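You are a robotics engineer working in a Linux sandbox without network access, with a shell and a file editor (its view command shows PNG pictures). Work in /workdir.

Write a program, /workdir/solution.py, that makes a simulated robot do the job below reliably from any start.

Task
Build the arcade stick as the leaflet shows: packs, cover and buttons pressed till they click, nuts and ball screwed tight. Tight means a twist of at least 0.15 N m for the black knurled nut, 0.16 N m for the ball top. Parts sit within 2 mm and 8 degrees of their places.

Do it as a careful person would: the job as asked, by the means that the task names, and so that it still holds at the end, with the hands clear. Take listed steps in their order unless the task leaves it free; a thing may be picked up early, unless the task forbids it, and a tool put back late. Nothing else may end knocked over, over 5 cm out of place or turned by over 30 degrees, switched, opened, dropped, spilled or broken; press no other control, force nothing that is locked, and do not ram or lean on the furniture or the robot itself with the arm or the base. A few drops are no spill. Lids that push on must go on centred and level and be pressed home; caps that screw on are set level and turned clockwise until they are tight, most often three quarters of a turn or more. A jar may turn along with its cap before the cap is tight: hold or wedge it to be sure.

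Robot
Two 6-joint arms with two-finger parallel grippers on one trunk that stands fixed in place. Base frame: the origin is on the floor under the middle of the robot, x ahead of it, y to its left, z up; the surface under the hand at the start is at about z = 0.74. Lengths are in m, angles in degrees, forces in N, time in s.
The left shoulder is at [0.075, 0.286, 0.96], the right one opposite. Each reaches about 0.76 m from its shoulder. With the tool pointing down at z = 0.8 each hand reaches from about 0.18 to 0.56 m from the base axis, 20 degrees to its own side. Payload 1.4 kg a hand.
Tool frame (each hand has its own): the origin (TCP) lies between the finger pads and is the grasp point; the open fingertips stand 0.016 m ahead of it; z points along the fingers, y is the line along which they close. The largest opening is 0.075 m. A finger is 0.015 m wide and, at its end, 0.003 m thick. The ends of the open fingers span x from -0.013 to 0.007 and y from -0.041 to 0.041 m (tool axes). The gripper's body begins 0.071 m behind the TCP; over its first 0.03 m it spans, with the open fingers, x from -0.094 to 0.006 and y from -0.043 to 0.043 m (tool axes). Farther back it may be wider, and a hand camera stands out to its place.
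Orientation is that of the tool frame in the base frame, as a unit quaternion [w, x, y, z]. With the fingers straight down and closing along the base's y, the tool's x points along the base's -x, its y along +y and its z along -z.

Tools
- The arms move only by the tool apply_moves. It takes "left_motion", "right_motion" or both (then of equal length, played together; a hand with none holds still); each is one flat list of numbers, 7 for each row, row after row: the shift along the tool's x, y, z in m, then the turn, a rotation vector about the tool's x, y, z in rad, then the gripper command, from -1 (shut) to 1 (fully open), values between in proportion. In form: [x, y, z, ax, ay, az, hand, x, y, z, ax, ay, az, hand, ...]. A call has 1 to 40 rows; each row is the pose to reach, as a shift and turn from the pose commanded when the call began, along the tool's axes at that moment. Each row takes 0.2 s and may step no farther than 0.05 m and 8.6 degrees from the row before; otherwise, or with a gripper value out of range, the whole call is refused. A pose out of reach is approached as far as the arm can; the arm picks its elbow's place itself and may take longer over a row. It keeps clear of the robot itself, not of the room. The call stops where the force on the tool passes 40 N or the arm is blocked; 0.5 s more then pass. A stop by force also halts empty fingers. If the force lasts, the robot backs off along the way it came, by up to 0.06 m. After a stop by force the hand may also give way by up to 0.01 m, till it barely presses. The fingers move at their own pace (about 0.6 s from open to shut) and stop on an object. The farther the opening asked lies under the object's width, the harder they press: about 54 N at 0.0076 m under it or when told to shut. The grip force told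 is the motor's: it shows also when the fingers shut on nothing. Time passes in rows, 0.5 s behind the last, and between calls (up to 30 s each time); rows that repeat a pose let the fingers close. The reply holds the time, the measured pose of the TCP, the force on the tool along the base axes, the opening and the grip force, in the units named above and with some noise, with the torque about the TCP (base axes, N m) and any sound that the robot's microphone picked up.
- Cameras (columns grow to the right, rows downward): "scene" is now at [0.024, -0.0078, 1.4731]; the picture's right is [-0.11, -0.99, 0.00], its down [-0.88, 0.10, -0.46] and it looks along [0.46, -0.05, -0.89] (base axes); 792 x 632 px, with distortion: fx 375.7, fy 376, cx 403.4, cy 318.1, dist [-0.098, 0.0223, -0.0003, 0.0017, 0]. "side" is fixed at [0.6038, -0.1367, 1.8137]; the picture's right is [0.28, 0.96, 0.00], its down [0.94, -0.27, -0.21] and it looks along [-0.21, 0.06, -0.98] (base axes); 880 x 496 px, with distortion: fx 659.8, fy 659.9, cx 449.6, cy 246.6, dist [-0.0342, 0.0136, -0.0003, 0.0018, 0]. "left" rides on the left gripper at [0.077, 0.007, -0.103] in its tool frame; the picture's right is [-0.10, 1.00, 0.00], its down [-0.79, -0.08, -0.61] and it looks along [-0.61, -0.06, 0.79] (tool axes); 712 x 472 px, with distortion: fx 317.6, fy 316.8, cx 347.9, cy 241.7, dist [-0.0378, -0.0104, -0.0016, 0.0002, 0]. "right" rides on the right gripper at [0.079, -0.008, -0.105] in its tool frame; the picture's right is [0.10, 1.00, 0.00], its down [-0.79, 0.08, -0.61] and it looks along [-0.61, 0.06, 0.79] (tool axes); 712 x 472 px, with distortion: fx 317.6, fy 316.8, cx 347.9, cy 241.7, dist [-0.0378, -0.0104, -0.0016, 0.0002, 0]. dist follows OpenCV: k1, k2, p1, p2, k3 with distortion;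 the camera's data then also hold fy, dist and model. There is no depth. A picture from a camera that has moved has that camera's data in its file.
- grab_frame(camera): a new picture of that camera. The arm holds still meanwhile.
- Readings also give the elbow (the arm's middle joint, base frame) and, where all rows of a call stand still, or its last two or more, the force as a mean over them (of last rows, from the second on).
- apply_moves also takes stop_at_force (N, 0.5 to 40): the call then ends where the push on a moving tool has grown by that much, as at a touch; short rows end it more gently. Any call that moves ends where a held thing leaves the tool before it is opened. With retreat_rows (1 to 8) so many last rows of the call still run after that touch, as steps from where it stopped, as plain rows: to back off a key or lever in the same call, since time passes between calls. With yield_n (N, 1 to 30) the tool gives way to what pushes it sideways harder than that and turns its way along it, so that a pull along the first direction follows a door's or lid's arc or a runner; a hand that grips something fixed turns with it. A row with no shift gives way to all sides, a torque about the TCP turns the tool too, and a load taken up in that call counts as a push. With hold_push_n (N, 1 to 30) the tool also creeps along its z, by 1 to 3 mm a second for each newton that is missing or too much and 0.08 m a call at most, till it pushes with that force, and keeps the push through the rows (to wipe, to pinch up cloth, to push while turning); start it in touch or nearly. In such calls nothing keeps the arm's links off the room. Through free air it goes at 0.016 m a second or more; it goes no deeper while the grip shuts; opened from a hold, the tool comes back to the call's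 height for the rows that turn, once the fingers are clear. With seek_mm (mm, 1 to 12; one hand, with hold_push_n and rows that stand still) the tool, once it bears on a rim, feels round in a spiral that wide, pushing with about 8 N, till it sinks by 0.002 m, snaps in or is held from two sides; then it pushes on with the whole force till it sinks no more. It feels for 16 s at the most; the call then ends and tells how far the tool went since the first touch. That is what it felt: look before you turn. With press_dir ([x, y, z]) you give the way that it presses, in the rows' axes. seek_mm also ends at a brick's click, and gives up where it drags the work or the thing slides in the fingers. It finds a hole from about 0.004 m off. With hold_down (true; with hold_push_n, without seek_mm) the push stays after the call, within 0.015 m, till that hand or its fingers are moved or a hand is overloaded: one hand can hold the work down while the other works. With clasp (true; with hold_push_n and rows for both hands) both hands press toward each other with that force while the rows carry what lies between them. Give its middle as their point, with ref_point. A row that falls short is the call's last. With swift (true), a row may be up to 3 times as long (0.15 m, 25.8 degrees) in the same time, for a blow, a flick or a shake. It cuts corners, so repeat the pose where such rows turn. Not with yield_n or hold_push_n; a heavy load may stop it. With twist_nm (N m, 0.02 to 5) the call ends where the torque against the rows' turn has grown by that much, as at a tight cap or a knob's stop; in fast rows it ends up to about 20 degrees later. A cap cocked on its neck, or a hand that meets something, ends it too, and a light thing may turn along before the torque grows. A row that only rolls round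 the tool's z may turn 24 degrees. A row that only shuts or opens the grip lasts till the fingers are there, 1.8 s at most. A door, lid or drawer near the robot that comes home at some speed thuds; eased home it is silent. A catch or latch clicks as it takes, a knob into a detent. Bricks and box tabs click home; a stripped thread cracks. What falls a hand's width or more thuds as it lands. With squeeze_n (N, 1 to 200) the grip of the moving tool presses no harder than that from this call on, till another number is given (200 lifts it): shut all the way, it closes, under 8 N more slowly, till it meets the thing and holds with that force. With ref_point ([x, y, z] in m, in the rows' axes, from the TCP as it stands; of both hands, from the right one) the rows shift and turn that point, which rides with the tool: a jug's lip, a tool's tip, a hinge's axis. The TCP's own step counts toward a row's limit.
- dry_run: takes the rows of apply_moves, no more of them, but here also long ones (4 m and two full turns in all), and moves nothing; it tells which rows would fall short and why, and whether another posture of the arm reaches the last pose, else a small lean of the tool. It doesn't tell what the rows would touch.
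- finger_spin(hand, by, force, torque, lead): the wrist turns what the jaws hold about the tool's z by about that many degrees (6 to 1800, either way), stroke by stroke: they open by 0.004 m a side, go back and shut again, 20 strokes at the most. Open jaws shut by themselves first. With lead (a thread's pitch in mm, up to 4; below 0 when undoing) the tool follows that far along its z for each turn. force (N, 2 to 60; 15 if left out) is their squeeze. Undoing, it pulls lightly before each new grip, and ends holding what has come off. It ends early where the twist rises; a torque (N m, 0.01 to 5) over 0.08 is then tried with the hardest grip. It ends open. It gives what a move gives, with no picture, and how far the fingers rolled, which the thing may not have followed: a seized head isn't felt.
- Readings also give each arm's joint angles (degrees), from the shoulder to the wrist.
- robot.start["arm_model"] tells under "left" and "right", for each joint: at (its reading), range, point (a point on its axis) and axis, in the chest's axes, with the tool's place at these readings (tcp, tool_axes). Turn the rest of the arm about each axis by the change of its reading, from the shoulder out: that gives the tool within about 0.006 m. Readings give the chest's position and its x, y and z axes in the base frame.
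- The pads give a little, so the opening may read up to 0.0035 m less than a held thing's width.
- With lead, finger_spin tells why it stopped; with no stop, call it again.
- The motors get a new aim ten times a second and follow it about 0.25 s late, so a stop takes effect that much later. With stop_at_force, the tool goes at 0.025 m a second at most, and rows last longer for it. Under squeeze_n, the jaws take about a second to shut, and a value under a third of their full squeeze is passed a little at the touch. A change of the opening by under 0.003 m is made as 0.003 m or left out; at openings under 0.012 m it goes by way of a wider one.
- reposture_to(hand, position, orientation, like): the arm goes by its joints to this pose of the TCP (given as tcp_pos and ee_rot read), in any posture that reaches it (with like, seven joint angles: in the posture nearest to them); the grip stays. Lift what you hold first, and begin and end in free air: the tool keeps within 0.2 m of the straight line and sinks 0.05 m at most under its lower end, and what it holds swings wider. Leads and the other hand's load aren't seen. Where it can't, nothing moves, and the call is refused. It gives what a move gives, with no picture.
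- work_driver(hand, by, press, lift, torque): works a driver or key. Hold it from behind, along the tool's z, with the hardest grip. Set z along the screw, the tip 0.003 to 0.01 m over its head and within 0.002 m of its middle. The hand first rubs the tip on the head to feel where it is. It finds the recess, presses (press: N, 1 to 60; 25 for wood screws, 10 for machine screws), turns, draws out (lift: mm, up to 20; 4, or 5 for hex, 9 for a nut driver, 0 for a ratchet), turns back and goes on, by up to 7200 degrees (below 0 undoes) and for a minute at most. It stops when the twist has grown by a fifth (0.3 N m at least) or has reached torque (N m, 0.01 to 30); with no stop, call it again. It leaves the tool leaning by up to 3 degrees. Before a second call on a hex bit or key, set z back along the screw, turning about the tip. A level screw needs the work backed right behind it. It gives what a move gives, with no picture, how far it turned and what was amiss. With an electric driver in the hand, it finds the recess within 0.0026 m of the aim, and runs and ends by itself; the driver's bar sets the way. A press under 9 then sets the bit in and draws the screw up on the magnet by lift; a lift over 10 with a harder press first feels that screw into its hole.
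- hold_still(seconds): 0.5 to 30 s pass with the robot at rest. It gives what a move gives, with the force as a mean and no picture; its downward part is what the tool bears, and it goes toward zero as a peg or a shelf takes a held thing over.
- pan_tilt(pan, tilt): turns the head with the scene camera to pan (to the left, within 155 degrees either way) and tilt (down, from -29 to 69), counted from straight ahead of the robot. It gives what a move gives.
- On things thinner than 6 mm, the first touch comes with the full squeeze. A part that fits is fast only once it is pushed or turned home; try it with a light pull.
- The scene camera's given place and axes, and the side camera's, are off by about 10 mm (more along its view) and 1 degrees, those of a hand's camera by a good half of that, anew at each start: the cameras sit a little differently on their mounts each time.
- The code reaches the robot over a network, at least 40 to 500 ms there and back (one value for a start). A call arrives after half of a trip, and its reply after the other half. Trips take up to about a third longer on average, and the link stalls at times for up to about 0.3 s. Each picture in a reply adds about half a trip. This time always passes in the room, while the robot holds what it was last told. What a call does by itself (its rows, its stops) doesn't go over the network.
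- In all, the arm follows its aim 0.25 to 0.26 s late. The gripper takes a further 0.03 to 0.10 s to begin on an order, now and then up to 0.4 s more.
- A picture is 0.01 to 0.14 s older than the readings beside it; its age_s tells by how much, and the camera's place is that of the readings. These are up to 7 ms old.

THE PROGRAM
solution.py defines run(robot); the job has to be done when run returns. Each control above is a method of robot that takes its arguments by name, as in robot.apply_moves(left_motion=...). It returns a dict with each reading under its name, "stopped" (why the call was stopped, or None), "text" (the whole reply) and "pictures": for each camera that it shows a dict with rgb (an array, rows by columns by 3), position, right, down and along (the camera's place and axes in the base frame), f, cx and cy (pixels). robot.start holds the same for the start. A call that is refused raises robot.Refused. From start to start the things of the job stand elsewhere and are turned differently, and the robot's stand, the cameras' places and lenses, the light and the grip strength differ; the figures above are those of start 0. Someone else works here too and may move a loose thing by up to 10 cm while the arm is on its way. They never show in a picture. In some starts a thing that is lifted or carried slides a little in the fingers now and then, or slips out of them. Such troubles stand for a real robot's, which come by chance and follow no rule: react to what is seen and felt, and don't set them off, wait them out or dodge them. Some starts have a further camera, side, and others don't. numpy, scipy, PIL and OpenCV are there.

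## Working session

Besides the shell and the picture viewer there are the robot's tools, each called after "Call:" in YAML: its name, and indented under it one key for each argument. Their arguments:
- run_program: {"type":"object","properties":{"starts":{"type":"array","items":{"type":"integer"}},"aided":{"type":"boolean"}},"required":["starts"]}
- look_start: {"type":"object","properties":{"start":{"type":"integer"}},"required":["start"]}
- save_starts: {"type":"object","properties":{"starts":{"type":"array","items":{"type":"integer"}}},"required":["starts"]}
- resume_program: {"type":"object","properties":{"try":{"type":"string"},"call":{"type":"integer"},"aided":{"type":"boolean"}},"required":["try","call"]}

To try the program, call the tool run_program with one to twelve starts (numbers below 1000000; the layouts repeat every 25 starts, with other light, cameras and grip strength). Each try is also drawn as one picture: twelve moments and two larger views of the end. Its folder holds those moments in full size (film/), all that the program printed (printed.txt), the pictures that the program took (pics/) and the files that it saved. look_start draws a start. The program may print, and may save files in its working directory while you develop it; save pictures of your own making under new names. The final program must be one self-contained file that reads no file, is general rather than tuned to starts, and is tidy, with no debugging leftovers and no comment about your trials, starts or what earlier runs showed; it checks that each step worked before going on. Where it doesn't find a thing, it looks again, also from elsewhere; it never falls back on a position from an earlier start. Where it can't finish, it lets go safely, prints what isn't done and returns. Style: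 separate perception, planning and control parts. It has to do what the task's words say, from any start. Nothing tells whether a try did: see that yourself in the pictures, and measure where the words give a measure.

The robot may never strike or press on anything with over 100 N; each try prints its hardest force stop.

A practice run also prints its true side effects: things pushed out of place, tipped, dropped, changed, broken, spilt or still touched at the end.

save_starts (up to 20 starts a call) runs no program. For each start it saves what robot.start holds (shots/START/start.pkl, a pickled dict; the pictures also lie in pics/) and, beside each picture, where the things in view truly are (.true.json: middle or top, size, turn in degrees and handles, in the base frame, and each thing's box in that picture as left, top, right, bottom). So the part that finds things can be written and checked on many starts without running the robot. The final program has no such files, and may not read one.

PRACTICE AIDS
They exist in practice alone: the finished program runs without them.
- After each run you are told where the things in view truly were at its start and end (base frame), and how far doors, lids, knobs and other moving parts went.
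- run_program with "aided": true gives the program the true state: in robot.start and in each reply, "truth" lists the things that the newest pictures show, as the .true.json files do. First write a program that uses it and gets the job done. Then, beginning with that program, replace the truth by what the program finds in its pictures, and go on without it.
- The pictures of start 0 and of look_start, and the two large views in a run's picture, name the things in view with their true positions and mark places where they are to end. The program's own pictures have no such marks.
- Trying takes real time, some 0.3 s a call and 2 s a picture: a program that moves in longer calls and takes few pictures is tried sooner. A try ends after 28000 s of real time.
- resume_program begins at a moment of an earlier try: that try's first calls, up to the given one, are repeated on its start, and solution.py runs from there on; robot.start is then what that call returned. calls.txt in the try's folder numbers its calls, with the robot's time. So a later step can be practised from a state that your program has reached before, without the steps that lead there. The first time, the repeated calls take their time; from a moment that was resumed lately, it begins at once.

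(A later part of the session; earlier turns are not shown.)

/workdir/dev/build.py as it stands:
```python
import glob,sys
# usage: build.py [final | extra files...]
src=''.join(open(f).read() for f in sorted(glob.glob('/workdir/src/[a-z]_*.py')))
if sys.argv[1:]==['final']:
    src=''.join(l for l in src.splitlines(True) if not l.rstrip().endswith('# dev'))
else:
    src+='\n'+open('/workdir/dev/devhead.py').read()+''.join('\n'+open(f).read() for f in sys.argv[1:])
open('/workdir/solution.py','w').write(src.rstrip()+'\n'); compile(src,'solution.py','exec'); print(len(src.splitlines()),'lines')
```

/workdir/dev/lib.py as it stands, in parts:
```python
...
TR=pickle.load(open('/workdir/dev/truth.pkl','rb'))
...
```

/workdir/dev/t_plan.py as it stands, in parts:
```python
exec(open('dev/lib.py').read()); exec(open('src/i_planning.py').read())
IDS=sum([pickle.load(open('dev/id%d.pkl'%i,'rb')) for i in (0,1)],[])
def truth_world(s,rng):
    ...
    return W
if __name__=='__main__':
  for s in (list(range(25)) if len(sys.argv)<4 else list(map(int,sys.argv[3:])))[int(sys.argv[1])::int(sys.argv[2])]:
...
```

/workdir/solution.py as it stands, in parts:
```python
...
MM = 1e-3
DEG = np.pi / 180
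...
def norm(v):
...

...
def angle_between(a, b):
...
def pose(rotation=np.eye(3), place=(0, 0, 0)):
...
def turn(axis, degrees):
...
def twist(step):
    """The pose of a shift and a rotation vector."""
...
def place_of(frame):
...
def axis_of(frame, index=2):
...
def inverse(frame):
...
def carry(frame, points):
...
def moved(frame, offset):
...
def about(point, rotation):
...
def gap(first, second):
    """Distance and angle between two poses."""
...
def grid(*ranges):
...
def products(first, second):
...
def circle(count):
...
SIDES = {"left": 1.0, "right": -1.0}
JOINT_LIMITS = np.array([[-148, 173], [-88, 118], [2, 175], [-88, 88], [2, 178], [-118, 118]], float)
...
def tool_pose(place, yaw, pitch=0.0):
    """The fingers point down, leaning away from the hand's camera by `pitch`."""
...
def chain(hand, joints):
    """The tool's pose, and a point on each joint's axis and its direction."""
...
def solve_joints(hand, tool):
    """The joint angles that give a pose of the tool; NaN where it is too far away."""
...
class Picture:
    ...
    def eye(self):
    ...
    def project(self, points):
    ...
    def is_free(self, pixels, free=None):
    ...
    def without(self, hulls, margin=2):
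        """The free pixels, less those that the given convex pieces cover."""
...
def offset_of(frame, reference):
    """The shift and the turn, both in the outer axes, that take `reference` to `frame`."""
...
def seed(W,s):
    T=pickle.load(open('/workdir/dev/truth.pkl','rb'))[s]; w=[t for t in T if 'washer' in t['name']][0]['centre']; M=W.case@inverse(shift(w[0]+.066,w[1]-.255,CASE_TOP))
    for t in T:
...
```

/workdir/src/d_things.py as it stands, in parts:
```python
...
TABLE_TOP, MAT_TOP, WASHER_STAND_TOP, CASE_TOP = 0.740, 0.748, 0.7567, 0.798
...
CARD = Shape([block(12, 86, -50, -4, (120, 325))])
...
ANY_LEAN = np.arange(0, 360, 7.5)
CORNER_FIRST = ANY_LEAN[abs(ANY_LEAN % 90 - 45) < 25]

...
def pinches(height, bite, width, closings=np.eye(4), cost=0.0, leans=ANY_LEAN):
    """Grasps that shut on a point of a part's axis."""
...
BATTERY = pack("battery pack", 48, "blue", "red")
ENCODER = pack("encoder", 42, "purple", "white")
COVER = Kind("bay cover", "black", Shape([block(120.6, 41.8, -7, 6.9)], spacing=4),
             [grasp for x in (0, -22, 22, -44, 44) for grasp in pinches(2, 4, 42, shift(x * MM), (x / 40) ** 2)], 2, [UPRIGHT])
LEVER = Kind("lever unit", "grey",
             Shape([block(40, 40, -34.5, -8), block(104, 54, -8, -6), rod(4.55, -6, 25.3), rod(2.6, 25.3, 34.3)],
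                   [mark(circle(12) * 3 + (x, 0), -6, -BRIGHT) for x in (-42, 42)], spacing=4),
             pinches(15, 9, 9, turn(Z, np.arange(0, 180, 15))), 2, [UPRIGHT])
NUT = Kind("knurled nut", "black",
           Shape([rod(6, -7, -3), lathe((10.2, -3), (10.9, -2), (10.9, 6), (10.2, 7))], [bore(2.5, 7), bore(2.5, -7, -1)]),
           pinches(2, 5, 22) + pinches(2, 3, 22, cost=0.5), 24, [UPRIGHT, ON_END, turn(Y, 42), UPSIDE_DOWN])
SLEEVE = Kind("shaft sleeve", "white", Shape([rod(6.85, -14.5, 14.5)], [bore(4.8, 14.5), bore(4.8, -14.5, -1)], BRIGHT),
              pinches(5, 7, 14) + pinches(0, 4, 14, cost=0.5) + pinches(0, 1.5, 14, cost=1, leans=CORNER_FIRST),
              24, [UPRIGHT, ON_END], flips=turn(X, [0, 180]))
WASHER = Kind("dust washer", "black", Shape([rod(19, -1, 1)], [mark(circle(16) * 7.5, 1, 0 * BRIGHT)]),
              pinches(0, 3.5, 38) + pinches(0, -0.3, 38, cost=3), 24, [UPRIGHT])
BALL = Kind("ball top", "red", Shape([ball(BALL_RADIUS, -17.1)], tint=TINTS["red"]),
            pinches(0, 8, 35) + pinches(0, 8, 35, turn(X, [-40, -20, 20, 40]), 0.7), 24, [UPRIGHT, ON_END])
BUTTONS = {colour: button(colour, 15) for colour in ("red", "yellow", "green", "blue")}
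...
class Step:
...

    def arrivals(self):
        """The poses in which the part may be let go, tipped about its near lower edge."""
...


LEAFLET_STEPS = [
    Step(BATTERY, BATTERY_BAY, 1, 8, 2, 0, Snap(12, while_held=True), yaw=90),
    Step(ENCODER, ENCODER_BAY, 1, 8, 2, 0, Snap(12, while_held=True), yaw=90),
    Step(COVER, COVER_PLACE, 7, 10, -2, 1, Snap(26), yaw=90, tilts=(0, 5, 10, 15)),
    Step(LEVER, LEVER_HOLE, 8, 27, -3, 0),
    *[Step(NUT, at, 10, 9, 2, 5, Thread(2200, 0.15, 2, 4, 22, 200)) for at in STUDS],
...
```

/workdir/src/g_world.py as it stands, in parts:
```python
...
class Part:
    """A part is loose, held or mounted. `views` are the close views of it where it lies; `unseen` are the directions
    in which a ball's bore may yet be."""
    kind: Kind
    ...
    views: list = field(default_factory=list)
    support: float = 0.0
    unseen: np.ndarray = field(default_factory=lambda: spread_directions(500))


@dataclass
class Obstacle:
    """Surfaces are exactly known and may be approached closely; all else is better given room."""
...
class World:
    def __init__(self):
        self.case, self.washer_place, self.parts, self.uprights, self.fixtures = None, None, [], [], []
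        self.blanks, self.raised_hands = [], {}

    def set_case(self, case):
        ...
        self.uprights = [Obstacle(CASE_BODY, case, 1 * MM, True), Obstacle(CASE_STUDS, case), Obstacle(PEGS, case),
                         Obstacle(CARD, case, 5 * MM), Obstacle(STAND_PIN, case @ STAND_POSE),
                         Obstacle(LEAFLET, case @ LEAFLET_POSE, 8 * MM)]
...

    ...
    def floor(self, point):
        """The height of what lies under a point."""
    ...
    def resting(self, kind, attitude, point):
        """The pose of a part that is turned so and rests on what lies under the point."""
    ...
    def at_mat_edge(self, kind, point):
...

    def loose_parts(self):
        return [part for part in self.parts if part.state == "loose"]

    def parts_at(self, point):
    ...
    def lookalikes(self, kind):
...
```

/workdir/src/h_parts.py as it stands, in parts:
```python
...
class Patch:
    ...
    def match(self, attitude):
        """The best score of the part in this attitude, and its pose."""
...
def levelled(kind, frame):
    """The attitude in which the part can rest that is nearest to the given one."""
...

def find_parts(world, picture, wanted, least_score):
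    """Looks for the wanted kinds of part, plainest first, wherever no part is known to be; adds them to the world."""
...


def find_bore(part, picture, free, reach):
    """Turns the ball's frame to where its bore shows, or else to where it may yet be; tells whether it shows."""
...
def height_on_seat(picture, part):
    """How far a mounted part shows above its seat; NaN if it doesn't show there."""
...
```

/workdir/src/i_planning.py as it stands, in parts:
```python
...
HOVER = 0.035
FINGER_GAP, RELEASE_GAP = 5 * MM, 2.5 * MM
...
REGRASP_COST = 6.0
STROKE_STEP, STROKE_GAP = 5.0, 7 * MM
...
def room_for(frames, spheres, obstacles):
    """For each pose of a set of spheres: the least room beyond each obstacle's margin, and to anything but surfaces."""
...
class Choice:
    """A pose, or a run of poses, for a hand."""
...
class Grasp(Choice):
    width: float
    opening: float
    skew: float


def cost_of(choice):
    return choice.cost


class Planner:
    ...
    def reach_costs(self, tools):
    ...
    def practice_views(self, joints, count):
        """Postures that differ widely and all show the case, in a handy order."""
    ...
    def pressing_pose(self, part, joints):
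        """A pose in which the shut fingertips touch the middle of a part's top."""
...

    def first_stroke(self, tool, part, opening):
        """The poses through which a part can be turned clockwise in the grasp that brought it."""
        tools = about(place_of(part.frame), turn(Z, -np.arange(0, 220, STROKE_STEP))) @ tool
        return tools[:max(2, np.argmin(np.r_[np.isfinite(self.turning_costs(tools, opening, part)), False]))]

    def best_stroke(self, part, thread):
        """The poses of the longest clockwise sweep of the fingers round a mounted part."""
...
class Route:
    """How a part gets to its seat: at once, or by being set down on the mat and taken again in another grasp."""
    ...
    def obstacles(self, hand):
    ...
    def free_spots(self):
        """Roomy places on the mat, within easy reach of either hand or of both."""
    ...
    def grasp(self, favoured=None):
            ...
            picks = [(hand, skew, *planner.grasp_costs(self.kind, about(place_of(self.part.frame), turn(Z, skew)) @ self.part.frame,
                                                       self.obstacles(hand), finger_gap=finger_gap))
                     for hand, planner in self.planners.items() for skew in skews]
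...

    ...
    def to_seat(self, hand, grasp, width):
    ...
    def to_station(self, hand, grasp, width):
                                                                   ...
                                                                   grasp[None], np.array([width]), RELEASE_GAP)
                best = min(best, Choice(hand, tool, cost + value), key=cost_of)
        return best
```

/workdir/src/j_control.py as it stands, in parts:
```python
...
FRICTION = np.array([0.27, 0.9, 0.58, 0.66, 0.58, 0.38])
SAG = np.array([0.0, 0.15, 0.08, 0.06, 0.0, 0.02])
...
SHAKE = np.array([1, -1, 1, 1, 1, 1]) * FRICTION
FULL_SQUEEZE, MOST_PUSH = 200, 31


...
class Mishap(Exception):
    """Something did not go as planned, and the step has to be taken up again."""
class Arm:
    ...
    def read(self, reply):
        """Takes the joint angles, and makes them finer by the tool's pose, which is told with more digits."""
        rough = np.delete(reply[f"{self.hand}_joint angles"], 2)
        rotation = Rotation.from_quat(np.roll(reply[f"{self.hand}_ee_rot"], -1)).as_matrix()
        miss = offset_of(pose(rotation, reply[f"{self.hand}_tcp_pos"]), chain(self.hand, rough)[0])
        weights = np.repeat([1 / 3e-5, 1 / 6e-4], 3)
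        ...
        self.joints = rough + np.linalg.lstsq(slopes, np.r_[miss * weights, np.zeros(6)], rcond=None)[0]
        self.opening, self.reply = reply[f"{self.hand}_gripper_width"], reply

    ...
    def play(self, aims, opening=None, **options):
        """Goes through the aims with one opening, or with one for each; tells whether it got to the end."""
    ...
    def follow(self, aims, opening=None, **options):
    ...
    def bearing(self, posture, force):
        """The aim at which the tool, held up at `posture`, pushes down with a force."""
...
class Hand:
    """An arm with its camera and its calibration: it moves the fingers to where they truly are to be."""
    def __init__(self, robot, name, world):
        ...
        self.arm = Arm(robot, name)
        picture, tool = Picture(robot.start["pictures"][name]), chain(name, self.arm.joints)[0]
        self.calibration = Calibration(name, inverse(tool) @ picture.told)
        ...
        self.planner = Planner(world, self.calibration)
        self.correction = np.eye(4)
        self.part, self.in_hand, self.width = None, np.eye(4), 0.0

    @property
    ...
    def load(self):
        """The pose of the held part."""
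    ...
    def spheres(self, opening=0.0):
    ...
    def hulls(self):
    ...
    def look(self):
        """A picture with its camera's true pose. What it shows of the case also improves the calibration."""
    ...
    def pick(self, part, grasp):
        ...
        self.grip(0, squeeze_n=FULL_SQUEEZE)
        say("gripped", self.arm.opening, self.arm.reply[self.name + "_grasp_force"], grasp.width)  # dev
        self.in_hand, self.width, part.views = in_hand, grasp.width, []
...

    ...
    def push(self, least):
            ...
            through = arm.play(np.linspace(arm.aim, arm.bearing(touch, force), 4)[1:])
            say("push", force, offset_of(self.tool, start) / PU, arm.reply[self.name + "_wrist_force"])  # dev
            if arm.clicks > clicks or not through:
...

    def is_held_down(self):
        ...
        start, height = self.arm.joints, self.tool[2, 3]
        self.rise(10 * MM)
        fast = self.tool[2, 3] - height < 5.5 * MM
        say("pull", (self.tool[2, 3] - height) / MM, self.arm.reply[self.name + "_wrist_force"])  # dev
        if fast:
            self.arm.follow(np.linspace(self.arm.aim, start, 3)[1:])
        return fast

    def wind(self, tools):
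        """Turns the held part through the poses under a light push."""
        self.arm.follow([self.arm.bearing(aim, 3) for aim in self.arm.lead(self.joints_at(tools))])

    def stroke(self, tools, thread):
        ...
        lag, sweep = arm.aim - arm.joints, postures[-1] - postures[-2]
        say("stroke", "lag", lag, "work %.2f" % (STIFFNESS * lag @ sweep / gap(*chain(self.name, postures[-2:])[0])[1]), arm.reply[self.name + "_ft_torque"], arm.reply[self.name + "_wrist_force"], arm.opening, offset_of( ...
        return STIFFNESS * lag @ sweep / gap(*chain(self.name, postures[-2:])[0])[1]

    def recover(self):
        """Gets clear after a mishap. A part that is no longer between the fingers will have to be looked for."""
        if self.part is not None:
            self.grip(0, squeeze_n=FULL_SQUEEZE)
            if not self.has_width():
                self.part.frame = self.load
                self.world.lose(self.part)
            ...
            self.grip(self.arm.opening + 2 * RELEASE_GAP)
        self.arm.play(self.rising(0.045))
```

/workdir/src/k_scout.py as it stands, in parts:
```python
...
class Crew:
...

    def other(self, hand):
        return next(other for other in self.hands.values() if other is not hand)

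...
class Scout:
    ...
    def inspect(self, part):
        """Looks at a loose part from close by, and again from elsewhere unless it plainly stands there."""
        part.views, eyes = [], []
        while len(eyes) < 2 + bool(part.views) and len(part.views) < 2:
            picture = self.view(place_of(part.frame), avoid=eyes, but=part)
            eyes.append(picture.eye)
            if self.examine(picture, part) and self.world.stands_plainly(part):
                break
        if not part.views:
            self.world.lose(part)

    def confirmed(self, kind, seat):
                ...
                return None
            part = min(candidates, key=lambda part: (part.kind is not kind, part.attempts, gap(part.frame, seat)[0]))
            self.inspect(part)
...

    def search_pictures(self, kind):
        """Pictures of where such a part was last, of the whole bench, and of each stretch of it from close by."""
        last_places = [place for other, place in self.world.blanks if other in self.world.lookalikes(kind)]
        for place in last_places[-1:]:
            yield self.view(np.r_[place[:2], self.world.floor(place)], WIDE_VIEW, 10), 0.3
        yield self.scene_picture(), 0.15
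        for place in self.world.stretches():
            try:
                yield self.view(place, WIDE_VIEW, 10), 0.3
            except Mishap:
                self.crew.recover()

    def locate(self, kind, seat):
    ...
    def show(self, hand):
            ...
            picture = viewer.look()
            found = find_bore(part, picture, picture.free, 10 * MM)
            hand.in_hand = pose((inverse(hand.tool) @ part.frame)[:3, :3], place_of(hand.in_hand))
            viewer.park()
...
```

```bash
cd /workdir && python3 - <<'EOF'
import re
def sub(f,a,b,n=1):
    s=open(f).read(); assert s.count(a)>=1,(f,a); open(f,'w').write(s.replace(a,b) if n==0 else s.replace(a,b,n))
f='src/k_scout.py'
sub(f,'''        part.views, eyes = [], []
        while len(eyes) < 2 + bool(part.views) and len(part.views) < 2:
            picture = self.view(place_of(part.frame), avoid=eyes, but=part)
            eyes.append(picture.eye)
            if self.examine(picture, part) and self.world.stands_plainly(part):
                break
        if not part.views:
            self.world.lose(part)
''','''        part.views, eyes, misses = [], [], 0
        while misses < 2 and len(part.views) < 2:
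            picture = self.view(place_of(part.frame), avoid=eyes, but=part)
            eyes.append(picture.eye)
            if not self.examine(picture, part):
                misses += 1
            elif self.world.stands_plainly(part):
                break
        if not part.views:
            self.world.blanks.append((part.kind, place_of(part.frame)))
            self.world.lose(part)
''')
sub(f,'''        last_places = [place for other, place in self.world.blanks if other in self.world.lookalikes(kind)]
        for place in last_places[-1:]:
            yield self.view(np.r_[place[:2], self.world.floor(place)], WIDE_VIEW, 10), 0.3
        yield self.scene_picture(), 0.15
        for place in self.world.stretches():
            try:
                yield self.view(place, WIDE_VIEW, 10), 0.3
            except Mishap:
                self.crew.recover()
''','''        last_places = [self.world.last_places.pop(kind)] if kind in self.world.last_places else []
        yield from self.wide_views(last_places)
        yield self.scene_picture(), 0.15
        yield from self.wide_views(self.world.stretches())

    def wide_views(self, places):
        for place in places:
            try:
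                yield self.view(np.r_[place[:2], self.world.floor(place)], WIDE_VIEW, 10), 0.3
            except Mishap:
                self.crew.recover()
''')
sub(f,'''            found = find_bore(part, picture, picture.free, 10 * MM)
''','''            in_front = [hull for hull in hand.hulls()
                        if norm(hull.mean(0) - picture.eye) < norm(place_of(part.frame) - picture.eye) - 8 * MM]
            found = find_bore(part, picture, picture.without(in_front, 4), 10 * MM)
''')
sub(f,'''    def other(self, hand):''','''    def recover(self):
        for hand in self.hands.values():
            if not hand.is_parked():
                hand.recover()

    def other(self, hand):''')
sub(f,"part.attempts","part.setbacks")
f='src/j_control.py'
sub(f,'''        self.correction = np.eye(4)
        corners =''','''        self.correction = np.eye(4)
        self.world.raised_hands.pop(self.name, None)
        corners =''')
sub(f,"self.arm.follow([self.arm.bearing(aim, 3)","self.arm.play([self.arm.bearing(aim, 3)")
sub(f,"            self.arm.follow(np.linspace(self.arm.aim, start, 3)[1:])","            self.arm.play(np.linspace(self.arm.aim, start, 3)[1:])")
sub(f,"        self.rise(10 * MM)\n","        self.arm.play(self.rising(10 * MM))\n")
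f='src/g_world.py'
sub(f,'''    in which a ball's bore may yet be."""''','''    in which a ball's bore may yet be; `turned` is how far the fingers have turned on it since it was mounted."""''')
sub(f,'''    support: float = 0.0
''','''    support: float = 0.0
    setbacks: int = 0
    turned: float = 0.0
    is_fast: bool = False
''')
sub(f,"self.blanks, self.raised_hands = [], {}","self.blanks, self.last_places, self.raised_hands = [], {}, {}")
sub(f,"Obstacle(CARD, case, 5 * MM)","Obstacle(CARD, case, 2 * MM)")
sub(f,'''    def loose_parts(self):
        return [part for part in self.parts if part.state == "loose"]
''','''    def stands_plainly(self, part):
        return part.kind is not BALL and part.frame[2, 2] > 0.998 and not self.at_mat_edge(part.kind, place_of(part.frame))

    def stretches(self):
        """Places whose surroundings together cover the table, the far ones first."""
        places = grid((0.19, 0.03, -0.13), np.linspace(0.4, -0.46, 6), [0.0]).reshape(3, 6, 3)
        places[1] = places[1, ::-1]
        return carry(self.case, places.reshape(-1, 3))

    def loose_parts(self):
        return [part for part in self.parts if part.state == "loose"]

    def lose(self, part):
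        self.parts.remove(part)
        self.last_places[part.kind] = place_of(part.frame)

    def forget_loose_parts(self):
        self.parts, self.blanks = [part for part in self.parts if part.state != "loose"], []
''')
f='src/h_parts.py'
sub(f,'''def find_parts(''','''def shows_well(picture, part, target):
    """Whether a close view of one part is also good for another."""
    place = place_of(part.frame)
    return (gap(part.frame, target.frame)[0] < 0.12 and angle_between(picture.eye - place, Z) < 50
            and picture.is_free(picture.project(place + 0.02 * np.c_[circle(8), np.zeros(8)])).all())


def find_parts(''')
f='src/i_planning.py'
sub(f,'''    opening: float
    skew: float
''','''    opening: float
    skew: float

    def is_like(self, other):
        distance, angle = gap(self.tool, other.tool)
        return self.hand == other.hand and distance < 0.012 and angle < 17
''')
sub(f,'''    def first_stroke(self, tool, part, opening):
        """The poses through which a part can be turned clockwise in the grasp that brought it."""
        tools = about(place_of(part.frame), turn(Z, -np.arange(0, 220, STROKE_STEP))) @ tool
''','''    def first_stroke(self, part, frame, in_hand, opening):
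        """The poses through which a part that is at `frame` can be turned clockwise in the grasp that brought it."""
        tools = frame @ turn(Z, -np.arange(0, 220, STROKE_STEP)) @ inverse(in_hand)
''')
sub(f,'''                                                       self.obstacles(hand), finger_gap=finger_gap))''','''                                                       self.world.obstacles(hand, None if skew else self.part), finger_gap=finger_gap))''')
sub(f,'''                best = min(best, Choice(hand, tool, cost + value), key=cost_of)
        return best
''','''                best = min(best, Choice(hand, tool, cost + value), key=cost_of)
        return best

    def to_mat(self, hand, spheres):
        """A pose low over the mat in which to let go of the part, however it is held."""
        attitudes = tool_pose(np.zeros(3), *grid(np.arange(0, 360, 30), np.arange(-30, 46, 15)).T)
        depths = (spheres[:, 3] - carry(attitudes, spheres[:, :3])[..., 2]).max(1) + 2 * MM
        tools = products(pose(place=np.array(self.free_spots()) * [1, 1, 0] + MAT_TOP * Z), moved(attitudes, np.outer(depths, Z)))
        costs = self.planners[hand].reach_costs(tools) + angle_between(axis_of(tools), -Z) / 30
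        costs[room_for(tools, spheres, self.obstacles(hand))[0] < 0] = np.inf
        return Choice(hand, tools[costs.argmin()], costs.min())
''')
f='src/d_things.py'
sub(f,"CORNER_FIRST = ANY_LEAN[abs(ANY_LEAN % 90 - 45) < 25]","CORNER_FIRST = np.add.outer([0, 90, 180, 270], np.arange(22.5, 68, 3.75)).ravel()")
sub(f,"pinches(2, 5, 22) + pinches(2, 3, 22, cost=0.5), 24,","pinches(2, 5, 22) + pinches(2, 3, 22, cost=0.5) + pinches(3, 1.5, 22, cost=1.5, leans=CORNER_FIRST),\n           24,")
sub(f,'''    def arrivals(self):''','''    def stages(self):
        """The heights through which the part is lowered, with a check at each."""
        top = self.entry + 4 * MM
        return np.linspace(top, self.lowest, int((top - self.lowest) / (11.5 * MM)) + 2)

    def arrivals(self):''')
sub(f,'''    width: float
    squeeze: float
''','''    width: float
    squeeze: float
    while_held: bool = True
''')
EOF
cat > src/l_job.py <<'EOF'
# ======================================================================================================================
# The job: building
# ======================================================================================================================

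ATTEMPTS = 8
NUDGES = np.array([(0, 0, 0), (0, 0, 0), (1, 0, 0), (-1, 0, 0), (0, 1, 0), (0, -1, 0)]) * 0.8 * MM
SEATED_WITHIN = 2.5 * MM


class Builder:
    def __init__(self, robot):
        self.robot, self.world = robot, World()
        self.crew = Crew(robot, self.world)
        self.scout = Scout(robot, self.world, self.crew)
        self.mounted = {}

    def route(self, part, step):
        return Route(self.world, self.crew.planners, part, step)

    # Getting a part into the hand -------------------------------------------------------------------------------------

    def take(self, part, route):
        """Hovers over the part and looks at it afresh till the grasp stands; gives the hand that took it, and the grasp."""
        kind, grasp = part.kind, route.grasp()
        for _ in range(4):
            if grasp is None:
                break
            hand = self.crew.use(grasp.hand)
            say("take", kind.name, grasp.hand, "cost %.1f" % grasp.cost, "lean %.0f" % angle_between(axis_of(grasp.tool), -Z), "width", grasp.width, "skew", grasp.skew)  # dev
            hand.go(moved(grasp.tool, HOVER * Z), grasp.opening)
            if not self.scout.examine(hand.look(), part) or part.kind is not kind:
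                raise Mishap(f"the {kind.name} is no longer where it was")
            planned, grasp = grasp, route.grasp(favoured=grasp)
            if grasp is not None and grasp.is_like(planned):
                hand.pick(part, grasp)
                return hand, grasp
        part.setbacks += 1
        raise Mishap(f"no hand can take the {kind.name}")

    def set_down(self, hand, route):
        choice = route.to_station(hand.name, inverse(hand.in_hand), hand.width)
        if not np.isfinite(choice.cost):
            choice = route.to_mat(hand.name, hand.spheres(hand.width + 2 * RELEASE_GAP))
        if not np.isfinite(choice.cost):
            raise Mishap(f"there is no room to set the {hand.part.kind.name} down")
        say("set down", place_of(choice.tool) / MM, "cost %.1f" % choice.cost, "lean %.0f" % angle_between(axis_of(choice.tool), -Z), "tilt %.0f" % angle_between(axis_of(choice.tool @ hand.in_hand), Z))  # dev
        hand.go(moved(choice.tool, 0.025 * Z))
        hand.glide(moved(choice.tool, -3 * MM * Z), step=4 * MM)
        hand.let_go("loose", hand.load)
        hand.rise()

    def empty_hands(self):
        hand = self.crew.holder()
        if hand is not None:
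            self.crew.use(hand.name)
            self.set_down(hand, self.route(hand.part, next(step for step in LEAFLET_STEPS if step.kind is hand.part.kind)))

    def fetch(self, step):
        """Gets a part for the step into a hand that can put it on its seat, if need be by way of the mat."""
        for _ in range(5):
            part = self.scout.locate(step.kind, self.world.case @ step.seat)
            route = self.route(part, step)
            hand, grasp = self.take(part, route)
            hand.check_hold()
            if not grasp.skew and (step.kind is not BALL or self.scout.show(hand)):
                held = hand.name, inverse(hand.in_hand), hand.width
                cost = route.to_seat(*held).cost
                if cost < REGRASP_COST or cost < route.to_station(*held).cost:
                    return hand, route
            self.set_down(hand, route)
        raise Mishap(f"the {step.kind.name} could not be turned the right way")

    # Putting it on its seat -------------------------------------------------------------------------------------------

    def hover(self, hand, route, step):
        """Brings the part over its seat and sees how it sits in the fingers; gives the pose that it is to come down to."""
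        for _ in range(3):
            choice = route.to_seat(hand.name, inverse(hand.in_hand), hand.width)
            if not np.isfinite(choice.cost):
                break
            frame = moved(choice.tool @ hand.in_hand, -step.let_go * Z)
            say("hover", "cost %.1f" % choice.cost, "lean %.0f" % angle_between(axis_of(choice.tool), -Z))  # dev
            hand.go(moved(frame, (step.entry + 0.016) * Z) @ inverse(hand.in_hand))
            if hand.check_hold():
                return frame
        raise Mishap(f"the {step.kind.name} has slid in the fingers")

    def insert(self, hand, step, frame):
        """Lowers the held part into its seat; tells whether it went in."""
        fastening, heights, clicks = step.fastening, step.stages(), hand.arm.clicks
        for top, bottom in zip(heights, heights[1:]):
            hand.lower(frame, top, bottom)
            stuck = offset_of(hand.load, frame)[2] > max(bottom, step.let_go) + 3.5 * MM
            say("lowered", "to %.1f" % (bottom / MM), offset_of(hand.load, frame) / PU, hand.arm.reply[hand.name + "_wrist_force"])  # dev
            if stuck and not (fastening and fastening.while_held):
                return False
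        if isinstance(fastening, Thread):
            hand.wind(hand.planner.first_stroke(hand.part, moved(frame, step.let_go * Z), hand.in_hand, hand.width + 2 * RELEASE_GAP))
            return hand.is_held_down()
        if isinstance(fastening, Snap):
            hand.part.is_fast = hand.arm.clicks > clicks or fastening.while_held and hand.push(fastening.force)
            return hand.part.is_fast or not fastening.while_held
        return True

    def mount(self, step):
        hand, route = self.fetch(step)
        for nudge in NUDGES:
            frame = self.hover(hand, route, step)
            if self.insert(hand, step, moved(frame, nudge)):
                self.mounted[step], hand.part.turned = hand.part, 0.0
                hand.let_go("mounted", self.world.case @ step.seat)
                hand.rise(HOVER + step.entry / 2)
                return
            hand.rise(step.entry + 0.016 - offset_of(hand.load, frame)[2])
        raise Mishap(f"the {step.kind.name} did not go in")

    # Making it fast ---------------------------------------------------------------------------------------------------

    def press(self, part, step):
        """Presses on the part with the shut fingertips till it clicks."""
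        hand, tool = self.crew.best(lambda hand: hand.planner.pressing_pose(part, hand.arm.joints), f"press the {part.kind.name}")
        say("press", hand.name, "lean %.0f" % angle_between(axis_of(tool), -Z))  # dev
        hand.go(moved(tool, (step.let_go + 9 * MM) * Z), 0, settle=True)
        hand.glide(moved(tool, (step.let_go - 9 * MM) * Z), step=4 * MM)
        part.is_fast = hand.push(step.fastening.force)
        hand.rise()

    def screw(self, part, thread):
        """Turns the part down its thread, stroke by stroke, till the twist has risen and stays up."""
        hand, tools = self.crew.best(lambda hand: hand.planner.best_stroke(part, thread), f"turn the {part.kind.name}")
        opening, twists = thread.width * MM + 2 * STROKE_GAP, []
        say("screw", hand.name, "sweep", STROKE_STEP * (len(tools) - 1), "lean %.0f" % angle_between(axis_of(tools[0]), -Z))  # dev
        hand.go(moved(tools[0], 0.045 * Z), opening)
        hand.look()
        hand.glide(tools[0], settle=True)
        while not part.is_fast and part.turned < 2 * thread.length:
            twists.append(hand.stroke(tools, thread))
            part.turned += STROKE_STEP * (len(tools) - 1)
            part.is_fast = part.turned > thread.length + 200 and min(twists[-2:]) > np.median(twists[:5]) + thread.tight
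            watch(hand, part)  # dev
        hand.grip(opening)
        hand.rise(0.045)

    def is_seated(self, part):
        """Looks whether the part lies on its seat, and from elsewhere if that is not plain."""
        eyes = []
        for _ in range(2):
            picture = self.scout.view(place_of(part.frame), slant=45, avoid=eyes, but=part)
            eyes.append(picture.eye)
            if height_on_seat(picture, part) < SEATED_WITHIN:
                return True
        return False

    def carry_out(self, step):
        """Does one step of the leaflet, or what is left of it after a mishap."""
        self.empty_hands()
        if step not in self.mounted:
            self.mount(step)
        part = self.mounted[step]
        if isinstance(step.fastening, Thread):
            self.screw(part, step.fastening)
        for _ in range(3):
            if isinstance(step.fastening, Snap) and not part.is_fast:
                self.press(part, step)
        if not (isinstance(step.fastening, Snap) and part.is_fast or self.is_seated(part)):
            part.state, part.is_fast = "loose", False
            del self.mounted[step]
            raise Mishap(f"the {part.kind.name} is not on its seat")

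    def persist(self, action, *arguments):
        """Takes an action up again after each mishap; tells whether it got done."""
        for _ in range(ATTEMPTS):
            try:
                action(*arguments)
                return True
            except (Mishap, self.robot.Refused) as mishap:
                print(f"mishap: {mishap}")
                say("MISHAP", mishap)  # dev
                self.crew.recover()
        return False

    def build(self):
        steps = list(LEAFLET_STEPS)
        if self.persist(self.scout.survey):
            while steps and self.persist(self.carry_out, steps[0]):
                steps.pop(0)
        self.persist(self.empty_hands)
        self.persist(self.crew.park)
        print("not done: " + ", ".join(step.kind.name for step in steps) if steps else "The arcade stick is built.")


def run(robot):
    Builder(robot).build()
EOF
cat > dev/devhead.py <<'EOF'
import os,pickle,time,re,traceback,sys
np.set_printoptions(precision=2,suppress=True,linewidth=190)
NOW=[0]; LOG=[]; NCALL=[0]; TRUTH=[None]
def note(tag,**kw):
    if 'picture' in kw:
        p=kw.pop('picture'); kw.update(camera=p.camera,told=p.told,tool=getattr(p,'tool',None)); p.number=NCALL[0]
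    LOG.append(dict(tag=tag,call=NCALL[0],cpu=time.process_time(),**kw))
    if tag=='say': 
        with open('say.txt','a') as f: f.write('%d %.0fs %s\n'%(NCALL[0],NOW[0],kw['text']))
def say(*a): note('say',text=' '.join(str(x) for x in a))
def dump(): pickle.dump(LOG,open('log.pkl','wb'))
class Counted:
    def __init__(s,r): s.r=r; s.start=r.start; s.Refused=r.Refused
    def __getattr__(s,n):
        def f(**kw):
            NCALL[0]+=1; r=getattr(s.r,n)(**kw); NOW[0]=r.get('t',NOW[0])
            if 'truth' in r and n=='grab_frame': LOG.append(dict(tag='truth',call=NCALL[0],truth=r['truth'])); TRUTH[0]=r['truth']
            extra=[l for l in r.get('text','').split('\n') if not re.match(r'(t:|stops so far|left_|right_|chest|head |(left|right) joints allow)',l)]
            if n!='grab_frame' and (extra or r.get('stopped')): say('   >>',n,r.get('stopped'),' | '.join(e for e in extra if not r.get('stopped') or r['stopped'] not in e)[:400])
            return r
        return f
PU=np.array([MM]*3+[DEG]*3)
START=int(re.search(r'start(\d+)',os.getcwd()).group(1)) if 'start' in os.getcwd() else 0
NAMES={'lever':LEVER,'sleeve':SLEEVE,'washer':WASHER,'battery':BATTERY,'encoder':ENCODER,'cover':COVER,'nut':NUT,'ball':BALL,**{c+' button':k for c,k in BUTTONS.items()}}
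def kind_of(n): return ([k for s,k in NAMES.items() if s in n]+[None])[0]
def tell(part):
    if TRUTH[0]: say('  truth',[(t['centre'],t['yaw'],t['tilt']) for t in TRUTH[0] if kind_of(t['name']) is part.kind and norm(np.array(t['centre'])-place_of(part.frame))<.04])
def watch(hand,part):
    if TRUTH[0] and part.turned>1700: hand.robot.grab_frame(camera=hand.name); NOPIC.append(NCALL[0]); note('extra'); tell(part)
NOPIC=[]
_carry=Builder.carry_out
def carry_out(s,step):
    say('=====',LEAFLET_STEPS.index(step),step.kind.name,'cpu %.0f'%time.process_time()); dump(); _carry(s,step); say('  done',step.kind.name,'fast',s.mounted[step].is_fast)
Builder.carry_out=carry_out
_persist=Builder.persist
def persist(s,action,*a):
    try: ok=_persist(s,action,*a)
    except Exception: traceback.print_exc(); say('CRASH',traceback.format_exc()); s.crew.recover(); ok=False
    if not ok: say('GAVE UP',action.__name__)
    return ok or bool(a)
Builder.persist=persist
def main(robot): Builder(robot).build()
def run(robot):
    robot=Counted(robot)
    try: main(robot)
    except Exception: traceback.print_exc(); say('CRASH',traceback.format_exc())
    say('END cpu %.0f'%time.process_time()); dump()
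EOF
cat > dev/logonly.py <<'EOF'
_seated=Builder.is_seated
def is_seated(s,part):
    ok=_seated(s,part); say('SEATED' if ok else 'NOT SEATED',part.kind.name); tell(part); return True
Builder.is_seated=is_seated
ATTEMPTS=4
EOF
cat > dev/fake.py <<'EOF'
# offline smoke test: perfect arm, blank pictures, perception replaced by the truth
import sys,os,pickle; start=int(sys.argv[1]); d=f'/tmp/fake_start{start}'; os.makedirs(d,exist_ok=True); src=open('/workdir/solution.py').read(); st=pickle.load(open(f'/workdir/shots/{start%25}/start.pkl','rb')); TR=pickle.load(open('/workdir/dev/truth.pkl','rb'))
os.chdir(d); open('say.txt','w').close(); exec(compile(src,'solution.py','exec'))
_t=open('/workdir/dev/t_plan.py').read(); exec(_t[_t.index('IDS='):_t.index("if __name__")].replace("'dev/","'/workdir/dev/"))
class Fake:
    class Refused(Exception): pass
    def __init__(s): s.start=st; s.t=0; s.q={h:np.delete(st[h+'_joint angles'],2) for h in SIDES}; s.w={h:.075 for h in SIDES}; s.width=0; s.extra=''
    def reply(s):
        r=dict(t=s.t,stopped=None,text='t: 0'+s.extra)
        for h in SIDES:
            T=chain(h,s.q[h])[0]; r.update({h+'_joint angles':np.insert(s.q[h],2,0),h+'_tcp_pos':place_of(T),h+'_ee_rot':np.roll(Rotation.from_matrix(T[:3,:3]).as_quat(),1),h+'_gripper_width':s.w[h],h+'_grasp_force':0,h+'_wrist_force':[0,0,0],h+'_ft_torque':[0,0,0]})
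        return r
    def apply_moves(s,left_motion=None,right_motion=None,**kw):
        for h,m in (('left',left_motion),('right',right_motion)):
            if m is None: continue
            m=np.reshape(m,(-1,7)); assert len(m)<=40 and np.isfinite(m).all() and abs(m[:,6]).max()<=1; T=np.concatenate([np.eye(4)[None],twist(m[:,:6])]); d,a=gap(T[:-1],T[1:]); k=3 if kw.get('swift') else 1; assert d.max()<=.05*k and a.max()<=8.6*k,(d.max(),a.max())
            q=solve_joints(h,chain(h,s.aim[h] if hasattr(s,'aim') else s.q[h])[0]@T[1:]); assert np.isfinite(q).all() and (q>JOINT_LIMITS[:,0]).all() and (q<JOINT_LIMITS[:,1]).all(),q
            if not hasattr(s,'aim'): s.aim=dict(s.q)
            s.aim[h]=q[-1]
            for x in q: s.q[h]=np.clip(s.q[h],x+SAG-FRICTION,x+SAG+FRICTION)
            w=(m[-1,6]+1)/2*.075; s.w[h]=w if w>0 else WIDTH[0]-.001; s.t+=.2*len(m)+.8
        return s.reply()
    def reposture_to(s,hand,like,**kw): s.q[hand]=np.delete(like,2); getattr(s,'aim',{})[hand]=s.q[hand]; return s.reply()
    def pan_tilt(s,**kw): return s.reply()
    def grab_frame(s,camera): p=dict(st['pictures'][camera]); p['rgb']=p['rgb']*0+100; return dict(pictures={camera:p})
WIDTH=[0]; _pick=Hand.pick
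def pick(s,part,g): WIDTH[0]=g.width; _pick(s,part,g)
Hand.pick=pick
def survey(s):
    W=truth_world(start%25,np.random.default_rng(start)); s.world.set_case(W.case); s.world.parts=W.parts; s.crew.park()
    for n in SIDES:
        h=s.crew.use(n)
        for q in h.planner.practice_views(h.arm.joints,6): h.go_by_joints(q)
Scout.survey=survey
def identify(o,part): part.views=part.views+[None]; part.frame=part.frame if part.kind is BALL or 3<angle_between(axis_of(part.frame),Z)<60 else o.resting(part.kind,levelled(part.kind,part.frame),place_of(part.frame)); return True
Overview=lambda w,p:w; find_bore=lambda *a:True; fit_held=lambda p,k,i:i; height_on_seat=lambda *a:0; fit_case=lambda *a:None; search_case=lambda p,f,g,*a:g
_push=Hand.push; Hand.push=lambda s,l:(_push(s,l),True)[1]; _hd=Hand.is_held_down; Hand.is_held_down=lambda s:(_hd(s),True)[1]
def scene_picture(s): raise Mishap('no scene')
Scout.scene_picture=scene_picture
run(Fake()); os.system('grep -A%s -E "MISHAP|CRASH|GAVE|END" say.txt | cut -c1-200'%(sys.argv[2] if len(sys.argv)>2 else 0))
EOF
python3 dev/build.py dev/logonly.py && (python3 dev/fake.py 1 12 | head -60) && grep -c . /tmp/fake_start1/say.txt
```

```text
2395 lines
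445 1213s MISHAP no scene
447 1216s ===== 16 green button cpu 10
447 1216s MISHAP no scene
449 1218s ===== 16 green button cpu 10
449 1218s MISHAP no scene
451 1221s ===== 16 green button cpu 10
451 1221s MISHAP no scene
453 1224s GAVE UP carry_out
453 1224s ===== 17 blue button cpu 10
453 1224s MISHAP no scene
455 1226s ===== 17 blue button cpu 10
455 1226s MISHAP no scene
457 1229s ===== 17 blue button cpu 10
457 1229s MISHAP no scene
459 1231s ===== 17 blue button cpu 10
459 1231s MISHAP no scene
461 1234s GAVE UP carry_out
461 1234s ===== 18 red button cpu 10
461 1234s MISHAP no scene
463 1237s ===== 18 red button cpu 10
463 1237s MISHAP no scene
465 1239s ===== 18 red button cpu 10
465 1239s MISHAP no scene
467 1242s ===== 18 red button cpu 10
467 1242s MISHAP no scene
469 1244s GAVE UP carry_out
469 1244s ===== 19 yellow button cpu 10
469 1244s MISHAP no scene
471 1247s ===== 19 yellow button cpu 10
471 1247s MISHAP no scene
473 1248s CRASH Traceback (most recent call last):
  File "solution.py", line 2322, in persist
  File "solution.py", line 2375, in carry_out
  File "solution.py", line 2306, in carry_out
  File "solution.py", line 2254, in mount
  File "solution.py", line 2209, in fetch
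  File "solution.py", line 2119, in locate
  File "solution.py", line 2105, in search_pictures
  File "/workdir/dev/fake.py", line 38, in scene_picture
    def scene_picture(s): raise Mishap('no scene')
                          ^^^^^^^^^^^^^^^^^^^^^^^^
Mishap: no scene

--
475 1249s CRASH Traceback (most recent call last):
  File "solution.py", line 2322, in persist
  File "solution.py", line 2375, in carry_out
  File "solution.py", line 2306, in carry_out
  File "solution.py", line 2254, in mount
  File "solution.py", line 2209, in fetch
  File "solution.py", line 2119, in locate
  File "solution.py", line 2105, in search_pictures
  File "/workdir/dev/fake.py", line 38, in scene_picture
    def scene_picture(s): raise Mishap('no scene')
                          ^^^^^^^^^^^^^^^^^^^^^^^^
Mishap: no scene

--
475 1249s END cpu 11
mishap: no scene
347Traceback (most recent call last):
  File "solution.py", line 2322, in persist
  File "solution.py", line 2375, in carry_out
  File "solution.py", line 2306, in carry_out
  File "solution.py", line 2254, in mount
  File "solution.py", line 2209, in fetch
  File "solution.py", line 2119, in locate
  File "solution.py", line 2105, in search_pictures
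  File "/workdir/dev/fake.py", line 38, in scene_picture
    def scene_picture(s): raise Mishap('no scene')
                          ^^^^^^^^^^^^^^^^^^^^^^^^
Mishap: no scene

During handling of the above exception, another exception occurred:

Traceback (most recent call last):
  File "solution.py", line 2379, in persist
  File "solution.py", line 2327, in persist
  File "solution.py", line 2006, in recover
  File "solution.py", line 1978, in recover
  File "solution.py", line 1744, in play
  File "solution.py", line 2358, in f
  File "/workdir/dev/fake.py", line 17, in apply_moves
    q=solve_joints(h,chain(h,s.aim[h] if hasattr(s,'aim') else s.q[h])[0]@T[1:]); assert np.isfinite(q).all() and (q>JOINT_LIMITS[:,0]).all() and (q<JOINT_LIMITS[:,1]).all(),q
                                                                                         ^^^^^^^^^^^^^^^^^^^^^^^^^^^^^^^^^^^^^^^^^^^^^^^^^^^^^^^^^^^^^^^^^^^^^^^^^^^^^^^^^^^^
AssertionError: [[-134.97  -13.22   57.01  211.98   94.05  120.01]
 [-134.97  -10.59   58.33  211.26   94.05  120.01]
 [-134.97   -7.93   59.59  210.55   94.05  120.01]
 [-134.97   -5.22   60.81  209.85   94.05  120.01]]
Traceback (most recent call last):
  File "solution.py", line 2322, in persist
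  File "solution.py", line 2375, in carry_out
  File "solution.py", line 2306, in carry_out
  File "solution.py", line 2254, in mount
  File "solution.py", line 2209, in fetch
  File "solution.py", line 2119, in locate
  File "solution.py", line 2105, in search_pictures
  File "/workdir/dev/fake.py", line 38, in scene_picture
    def scene_picture(s): raise Mishap('no scene')
                          ^^^^^^^^^^^^^^^^^^^^^^^^
Mishap: no scene

During handling of the above exception, another exception occurred:

Traceback (most recent call last):
  File "solution.py", line 2379, in persist
  File "solution.py", line 2327, in persist
  File "solution.py", line 2006, in recover
  File "solution.py", line 1978, in recover
  File "solution.py", line 1744, in play
  File "solution.py", line 2358, in f
  File "/workdir/dev/fake.py", line 17, in apply_moves
    q=solve_joints(h,chain(h,s.aim[h] if hasattr(s,'aim') else s.q[h])[0]@T[1:]); assert np.isfinite(q).all() and (q>JOINT_LIMITS[:,0]).all() and (q<JOINT_LIMITS[:,1]).all(),q
                                                                                         ^^^^^^^^^^^^^^^^^^^^^^^^^^^^^^^^^^^^^^^^^^^^^^^^^^^^^^^^^^^^^^^^^^^^^^^^^^^^^^^^^^^^
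AssertionError: [[-134.97  -13.22   57.01  211.98   94.05  120.01]
 [-134.97  -10.59   58.33  211.26   94.05  120.01]
 [-134.97   -7.93   59.59  210.55   94.05  120.01]
 [-134.97   -5.22   60.81  209.85   94.05  120.01]]

During handling of the above exception, another exception occurred:

Traceback (most recent call last):
  File "solution.py", line 2387, in run
  File "solution.py", line 2384, in main
  File "solution.py", line 2333, in build
  File "solution.py", line 2380, in persist
  File "solution.py", line 2006, in recover
  File "solution.py", line 1978, in recover
  File "solution.py", line 1744, in play
  File "solution.py", line 2358, in f
  File "/workdir/dev/fake.py", line 17, in apply_moves
    q=solve_joints(h,chain(h,s.aim[h] if hasattr(s,'aim') else s.q[h])[0]@T[1:]); assert np.isfinite(q).all() and (q>JOINT_LIMITS[:,0]).all() and (q<JOINT_LIMITS[:,1]).all(),q
                                                                                         ^^^^^^^^^^^^^^^^^^^^^^^^^^^^^^^^^^^^^^^^^^^^^^^^^^^^^^^^^^^^^^^^^^^^^^^^^^^^^^^^^^^^
AssertionError: [[-134.97  -13.22   57.01  211.98   94.05  120.01]
 [-134.97  -10.59   58.33  211.26   94.05  120.01]
 [-134.97   -7.93   59.59  210.55   94.05  120.01]
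 [-134.97   -5.22   60.81  209.85   94.05  120.01]]
```

```bash
cd /workdir && python3 - <<'EOF'
def sub(f,a,b):
    s=open(f).read(); assert s.count(a)==1,(f,a); open(f,'w').write(s.replace(a,b))
sub('src/j_control.py',"        self.arm.play(self.rising(0.045))","        self.arm.play(self.rising(np.clip(FREE_AIR - self.tool[2, 3], 0, 0.045)))")
sub('src/j_control.py',"FULL_SQUEEZE, MOST_PUSH = 200, 31","FULL_SQUEEZE, MOST_PUSH = 200, 31\nFREE_AIR = 0.93")
sub('dev/fake.py',"run(Fake())","LEAFLET_STEPS[:]=LEAFLET_STEPS[:12]; run(Fake())")
EOF
python3 dev/build.py dev/logonly.py; export OMP_NUM_THREADS=1; (for s in 1 5 8 12; do python3 dev/fake.py $s 2>&1 | tail -n 5 | sed "s/^/$s: /"; done > /tmp/f0 &  for s in 2 6 9 14; do python3 dev/fake.py $s 2>&1| tail -n 5| sed "s/^/$s: /"; done > /tmp/f1; wait); cat /tmp/f0 /tmp/f1; grep -v -E "stroke|push|lowered" /tmp/fake_start12/say.txt | head -90 | cut -c1-150
```

```text
2396 lines
1: 352 1025s END cpu 8
1: The arcade stick is built.
5: 359 1057s END cpu 8
5: The arcade stick is built.
8: mishap: a pose is out of the left arm's reach
8: mishap: a pose is out of the left arm's reach
8: mishap: a pose is out of the left arm's reach
8: mishap: a pose is out of the left arm's reach
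8: The arcade stick is built.
12: mishap: a pose is out of the left arm's reach
12: mishap: a pose is out of the left arm's reach
12: mishap: a pose is out of the left arm's reach
12: mishap: a pose is out of the left arm's reach
12: The arcade stick is built.
2: 388 1130s END cpu 13
2: The arcade stick is built.
6: 348 1031s END cpu 15
6: The arcade stick is built.
9: 370 1082s END cpu 24
9: The arcade stick is built.
14: mishap: a pose is out of the left arm's reach
14: mishap: a pose is out of the left arm's reach
14: mishap: a pose is out of the left arm's reach
14: mishap: a pose is out of the left arm's reach
14: The arcade stick is built.
17 35s ===== 0 battery pack cpu 1
20 41s take battery pack left cost 3.1 lean 30 width 0.048 skew 0
23 48s at grasp [-0.04  1.01  0.24 -0.08 -0.01  0.15]
24 49s gripped 0.047 0 0.048
26 50s hover cost 1.1 lean 30
37 70s   done battery pack fast True
37 70s ===== 1 encoder cpu 1
39 73s take encoder left cost 5.0 lean 30 width 0.042 skew 0
42 78s at grasp [ 0.02  1.27  0.19  0.08 -0.02  0.15]
43 79s gripped 0.041 0 0.042
45 80s hover cost 3.3 lean 30
56 100s   done encoder fast True
56 100s ===== 2 bay cover cpu 1
60 105s take bay cover left cost 1.6 lean 23 width 0.042 skew 0
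63 113s at grasp [ 0.    0.56 -0.09 -0.06  0.04  0.18]
64 114s gripped 0.041 0 0.042
66 116s hover cost 0.9 lean 23
72 132s press left lean 22
78 143s   done bay cover fast True
78 143s ===== 3 lever unit cpu 2
80 146s take lever unit left cost 0.1 lean 0 width 0.009000000000000001 skew 0
83 154s at grasp [-0.36 -1.39  0.2  -0.06 -0.   -0.18]
84 155s gripped 0.008 0 0.009000000000000001
86 157s hover cost 0.0 lean 0
95 183s SEATED lever unit
95 183s   done lever unit fast False
95 183s ===== 4 knurled nut cpu 2
100 194s take knurled nut right cost 2.0 lean 19 width 0.022 skew 0
103 199s at grasp [-0.82  0.54  0.33 -0.02 -0.08  0.16]
104 200s gripped 0.020999999999999998 0 0.022
106 201s hover cost 1.3 lean 30
111 217s pull 9.576460086220816 [0, 0, 0]
114 224s screw left sweep 165.0 lean 15
114 224s MISHAP a pose is out of the left arm's reach
114 224s ===== 4 knurled nut cpu 3
114 224s screw left sweep 165.0 lean 15
114 224s MISHAP a pose is out of the left arm's reach
114 224s ===== 4 knurled nut cpu 3
114 224s screw left sweep 165.0 lean 15
114 224s MISHAP a pose is out of the left arm's reach
114 224s ===== 4 knurled nut cpu 4
114 224s screw left sweep 165.0 lean 15
114 224s MISHAP a pose is out of the left arm's reach
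114 224s GAVE UP carry_out
114 224s ===== 5 knurled nut cpu 4
119 236s take knurled nut left cost 2.2 lean 22 width 0.022 skew 0
122 241s at grasp [-0.89 -0.51  0.33  0.02 -0.08 -0.15]
123 242s gripped 0.020999999999999998 0 0.022
125 243s hover cost 1.2 lean 30
130 263s pull 9.392757982153777 [0, 0, 0]
132 266s screw left sweep 230.0 lean 8
159 449s SEATED knurled nut
159 449s   done knurled nut fast False
159 449s ===== 6 shaft sleeve cpu 5
163 456s take shaft sleeve left cost 7.4 lean 34 width 0.014 skew 0
166 462s at grasp [-0.26 -0.74 -0.16  0.09  0.06 -0.11]
167 463s gripped 0.013000000000000001 0 0.014
169 464s hover cost 5.5 lean 56
178 489s SEATED shaft sleeve
178 489s   done shaft sleeve fast False
178 489s ===== 7 dust washer cpu 12
180 491s take dust washer left cost 1.4 lean 0 width 0.038 skew 0
183 496s at grasp [-0.51 -1.01  0.15 -0.04  0.05 -0.18]
184 497s gripped 0.037 0 0.038
186 499s hover cost 1.4 lean 0
195 524s SEATED dust washer
195 524s   done dust washer fast False
195 524s ===== 8 ball top cpu 13
199 528s take ball top left cost 0.3 lean 8 width 0.035 skew 0
202 534s at grasp [-0.13  1.08 -0.24  0.07  0.04  0.19]
203 535s gripped 0.034 0 0.035
209 546s hover cost 0.2 lean 8
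214 562s pull 8.914841305203923 [0, 0, 0]
216 565s screw left sweep 230.0 lean 8
243 749s SEATED ball top
243 749s   done ball top fast False
243 749s ===== 9 white button cpu 14
246 756s take white button right cost 0.6 lean 15 width 0.027 skew 0
249 763s at grasp [ 0.17 -1.08  0.34  0.06 -0.01 -0.18]
250 764s gripped 0.026 0 0.027
252 765s hover cost 0.7 lean 15
258 781s press right lean 15
266 795s   done white button fast True
266 795s ===== 10 orange button cpu 14
268 798s take orange button right cost 0.2 lean 15 width 0.027 skew 0
271 804s at grasp [-0.09 -0.74  0.25  0.05 -0.03 -0.18]
272 805s gripped 0.026 0 0.027
274 806s hover cost 0.3 lean 15
280 822s press right lean 7
288 836s   done orange button fast True
```

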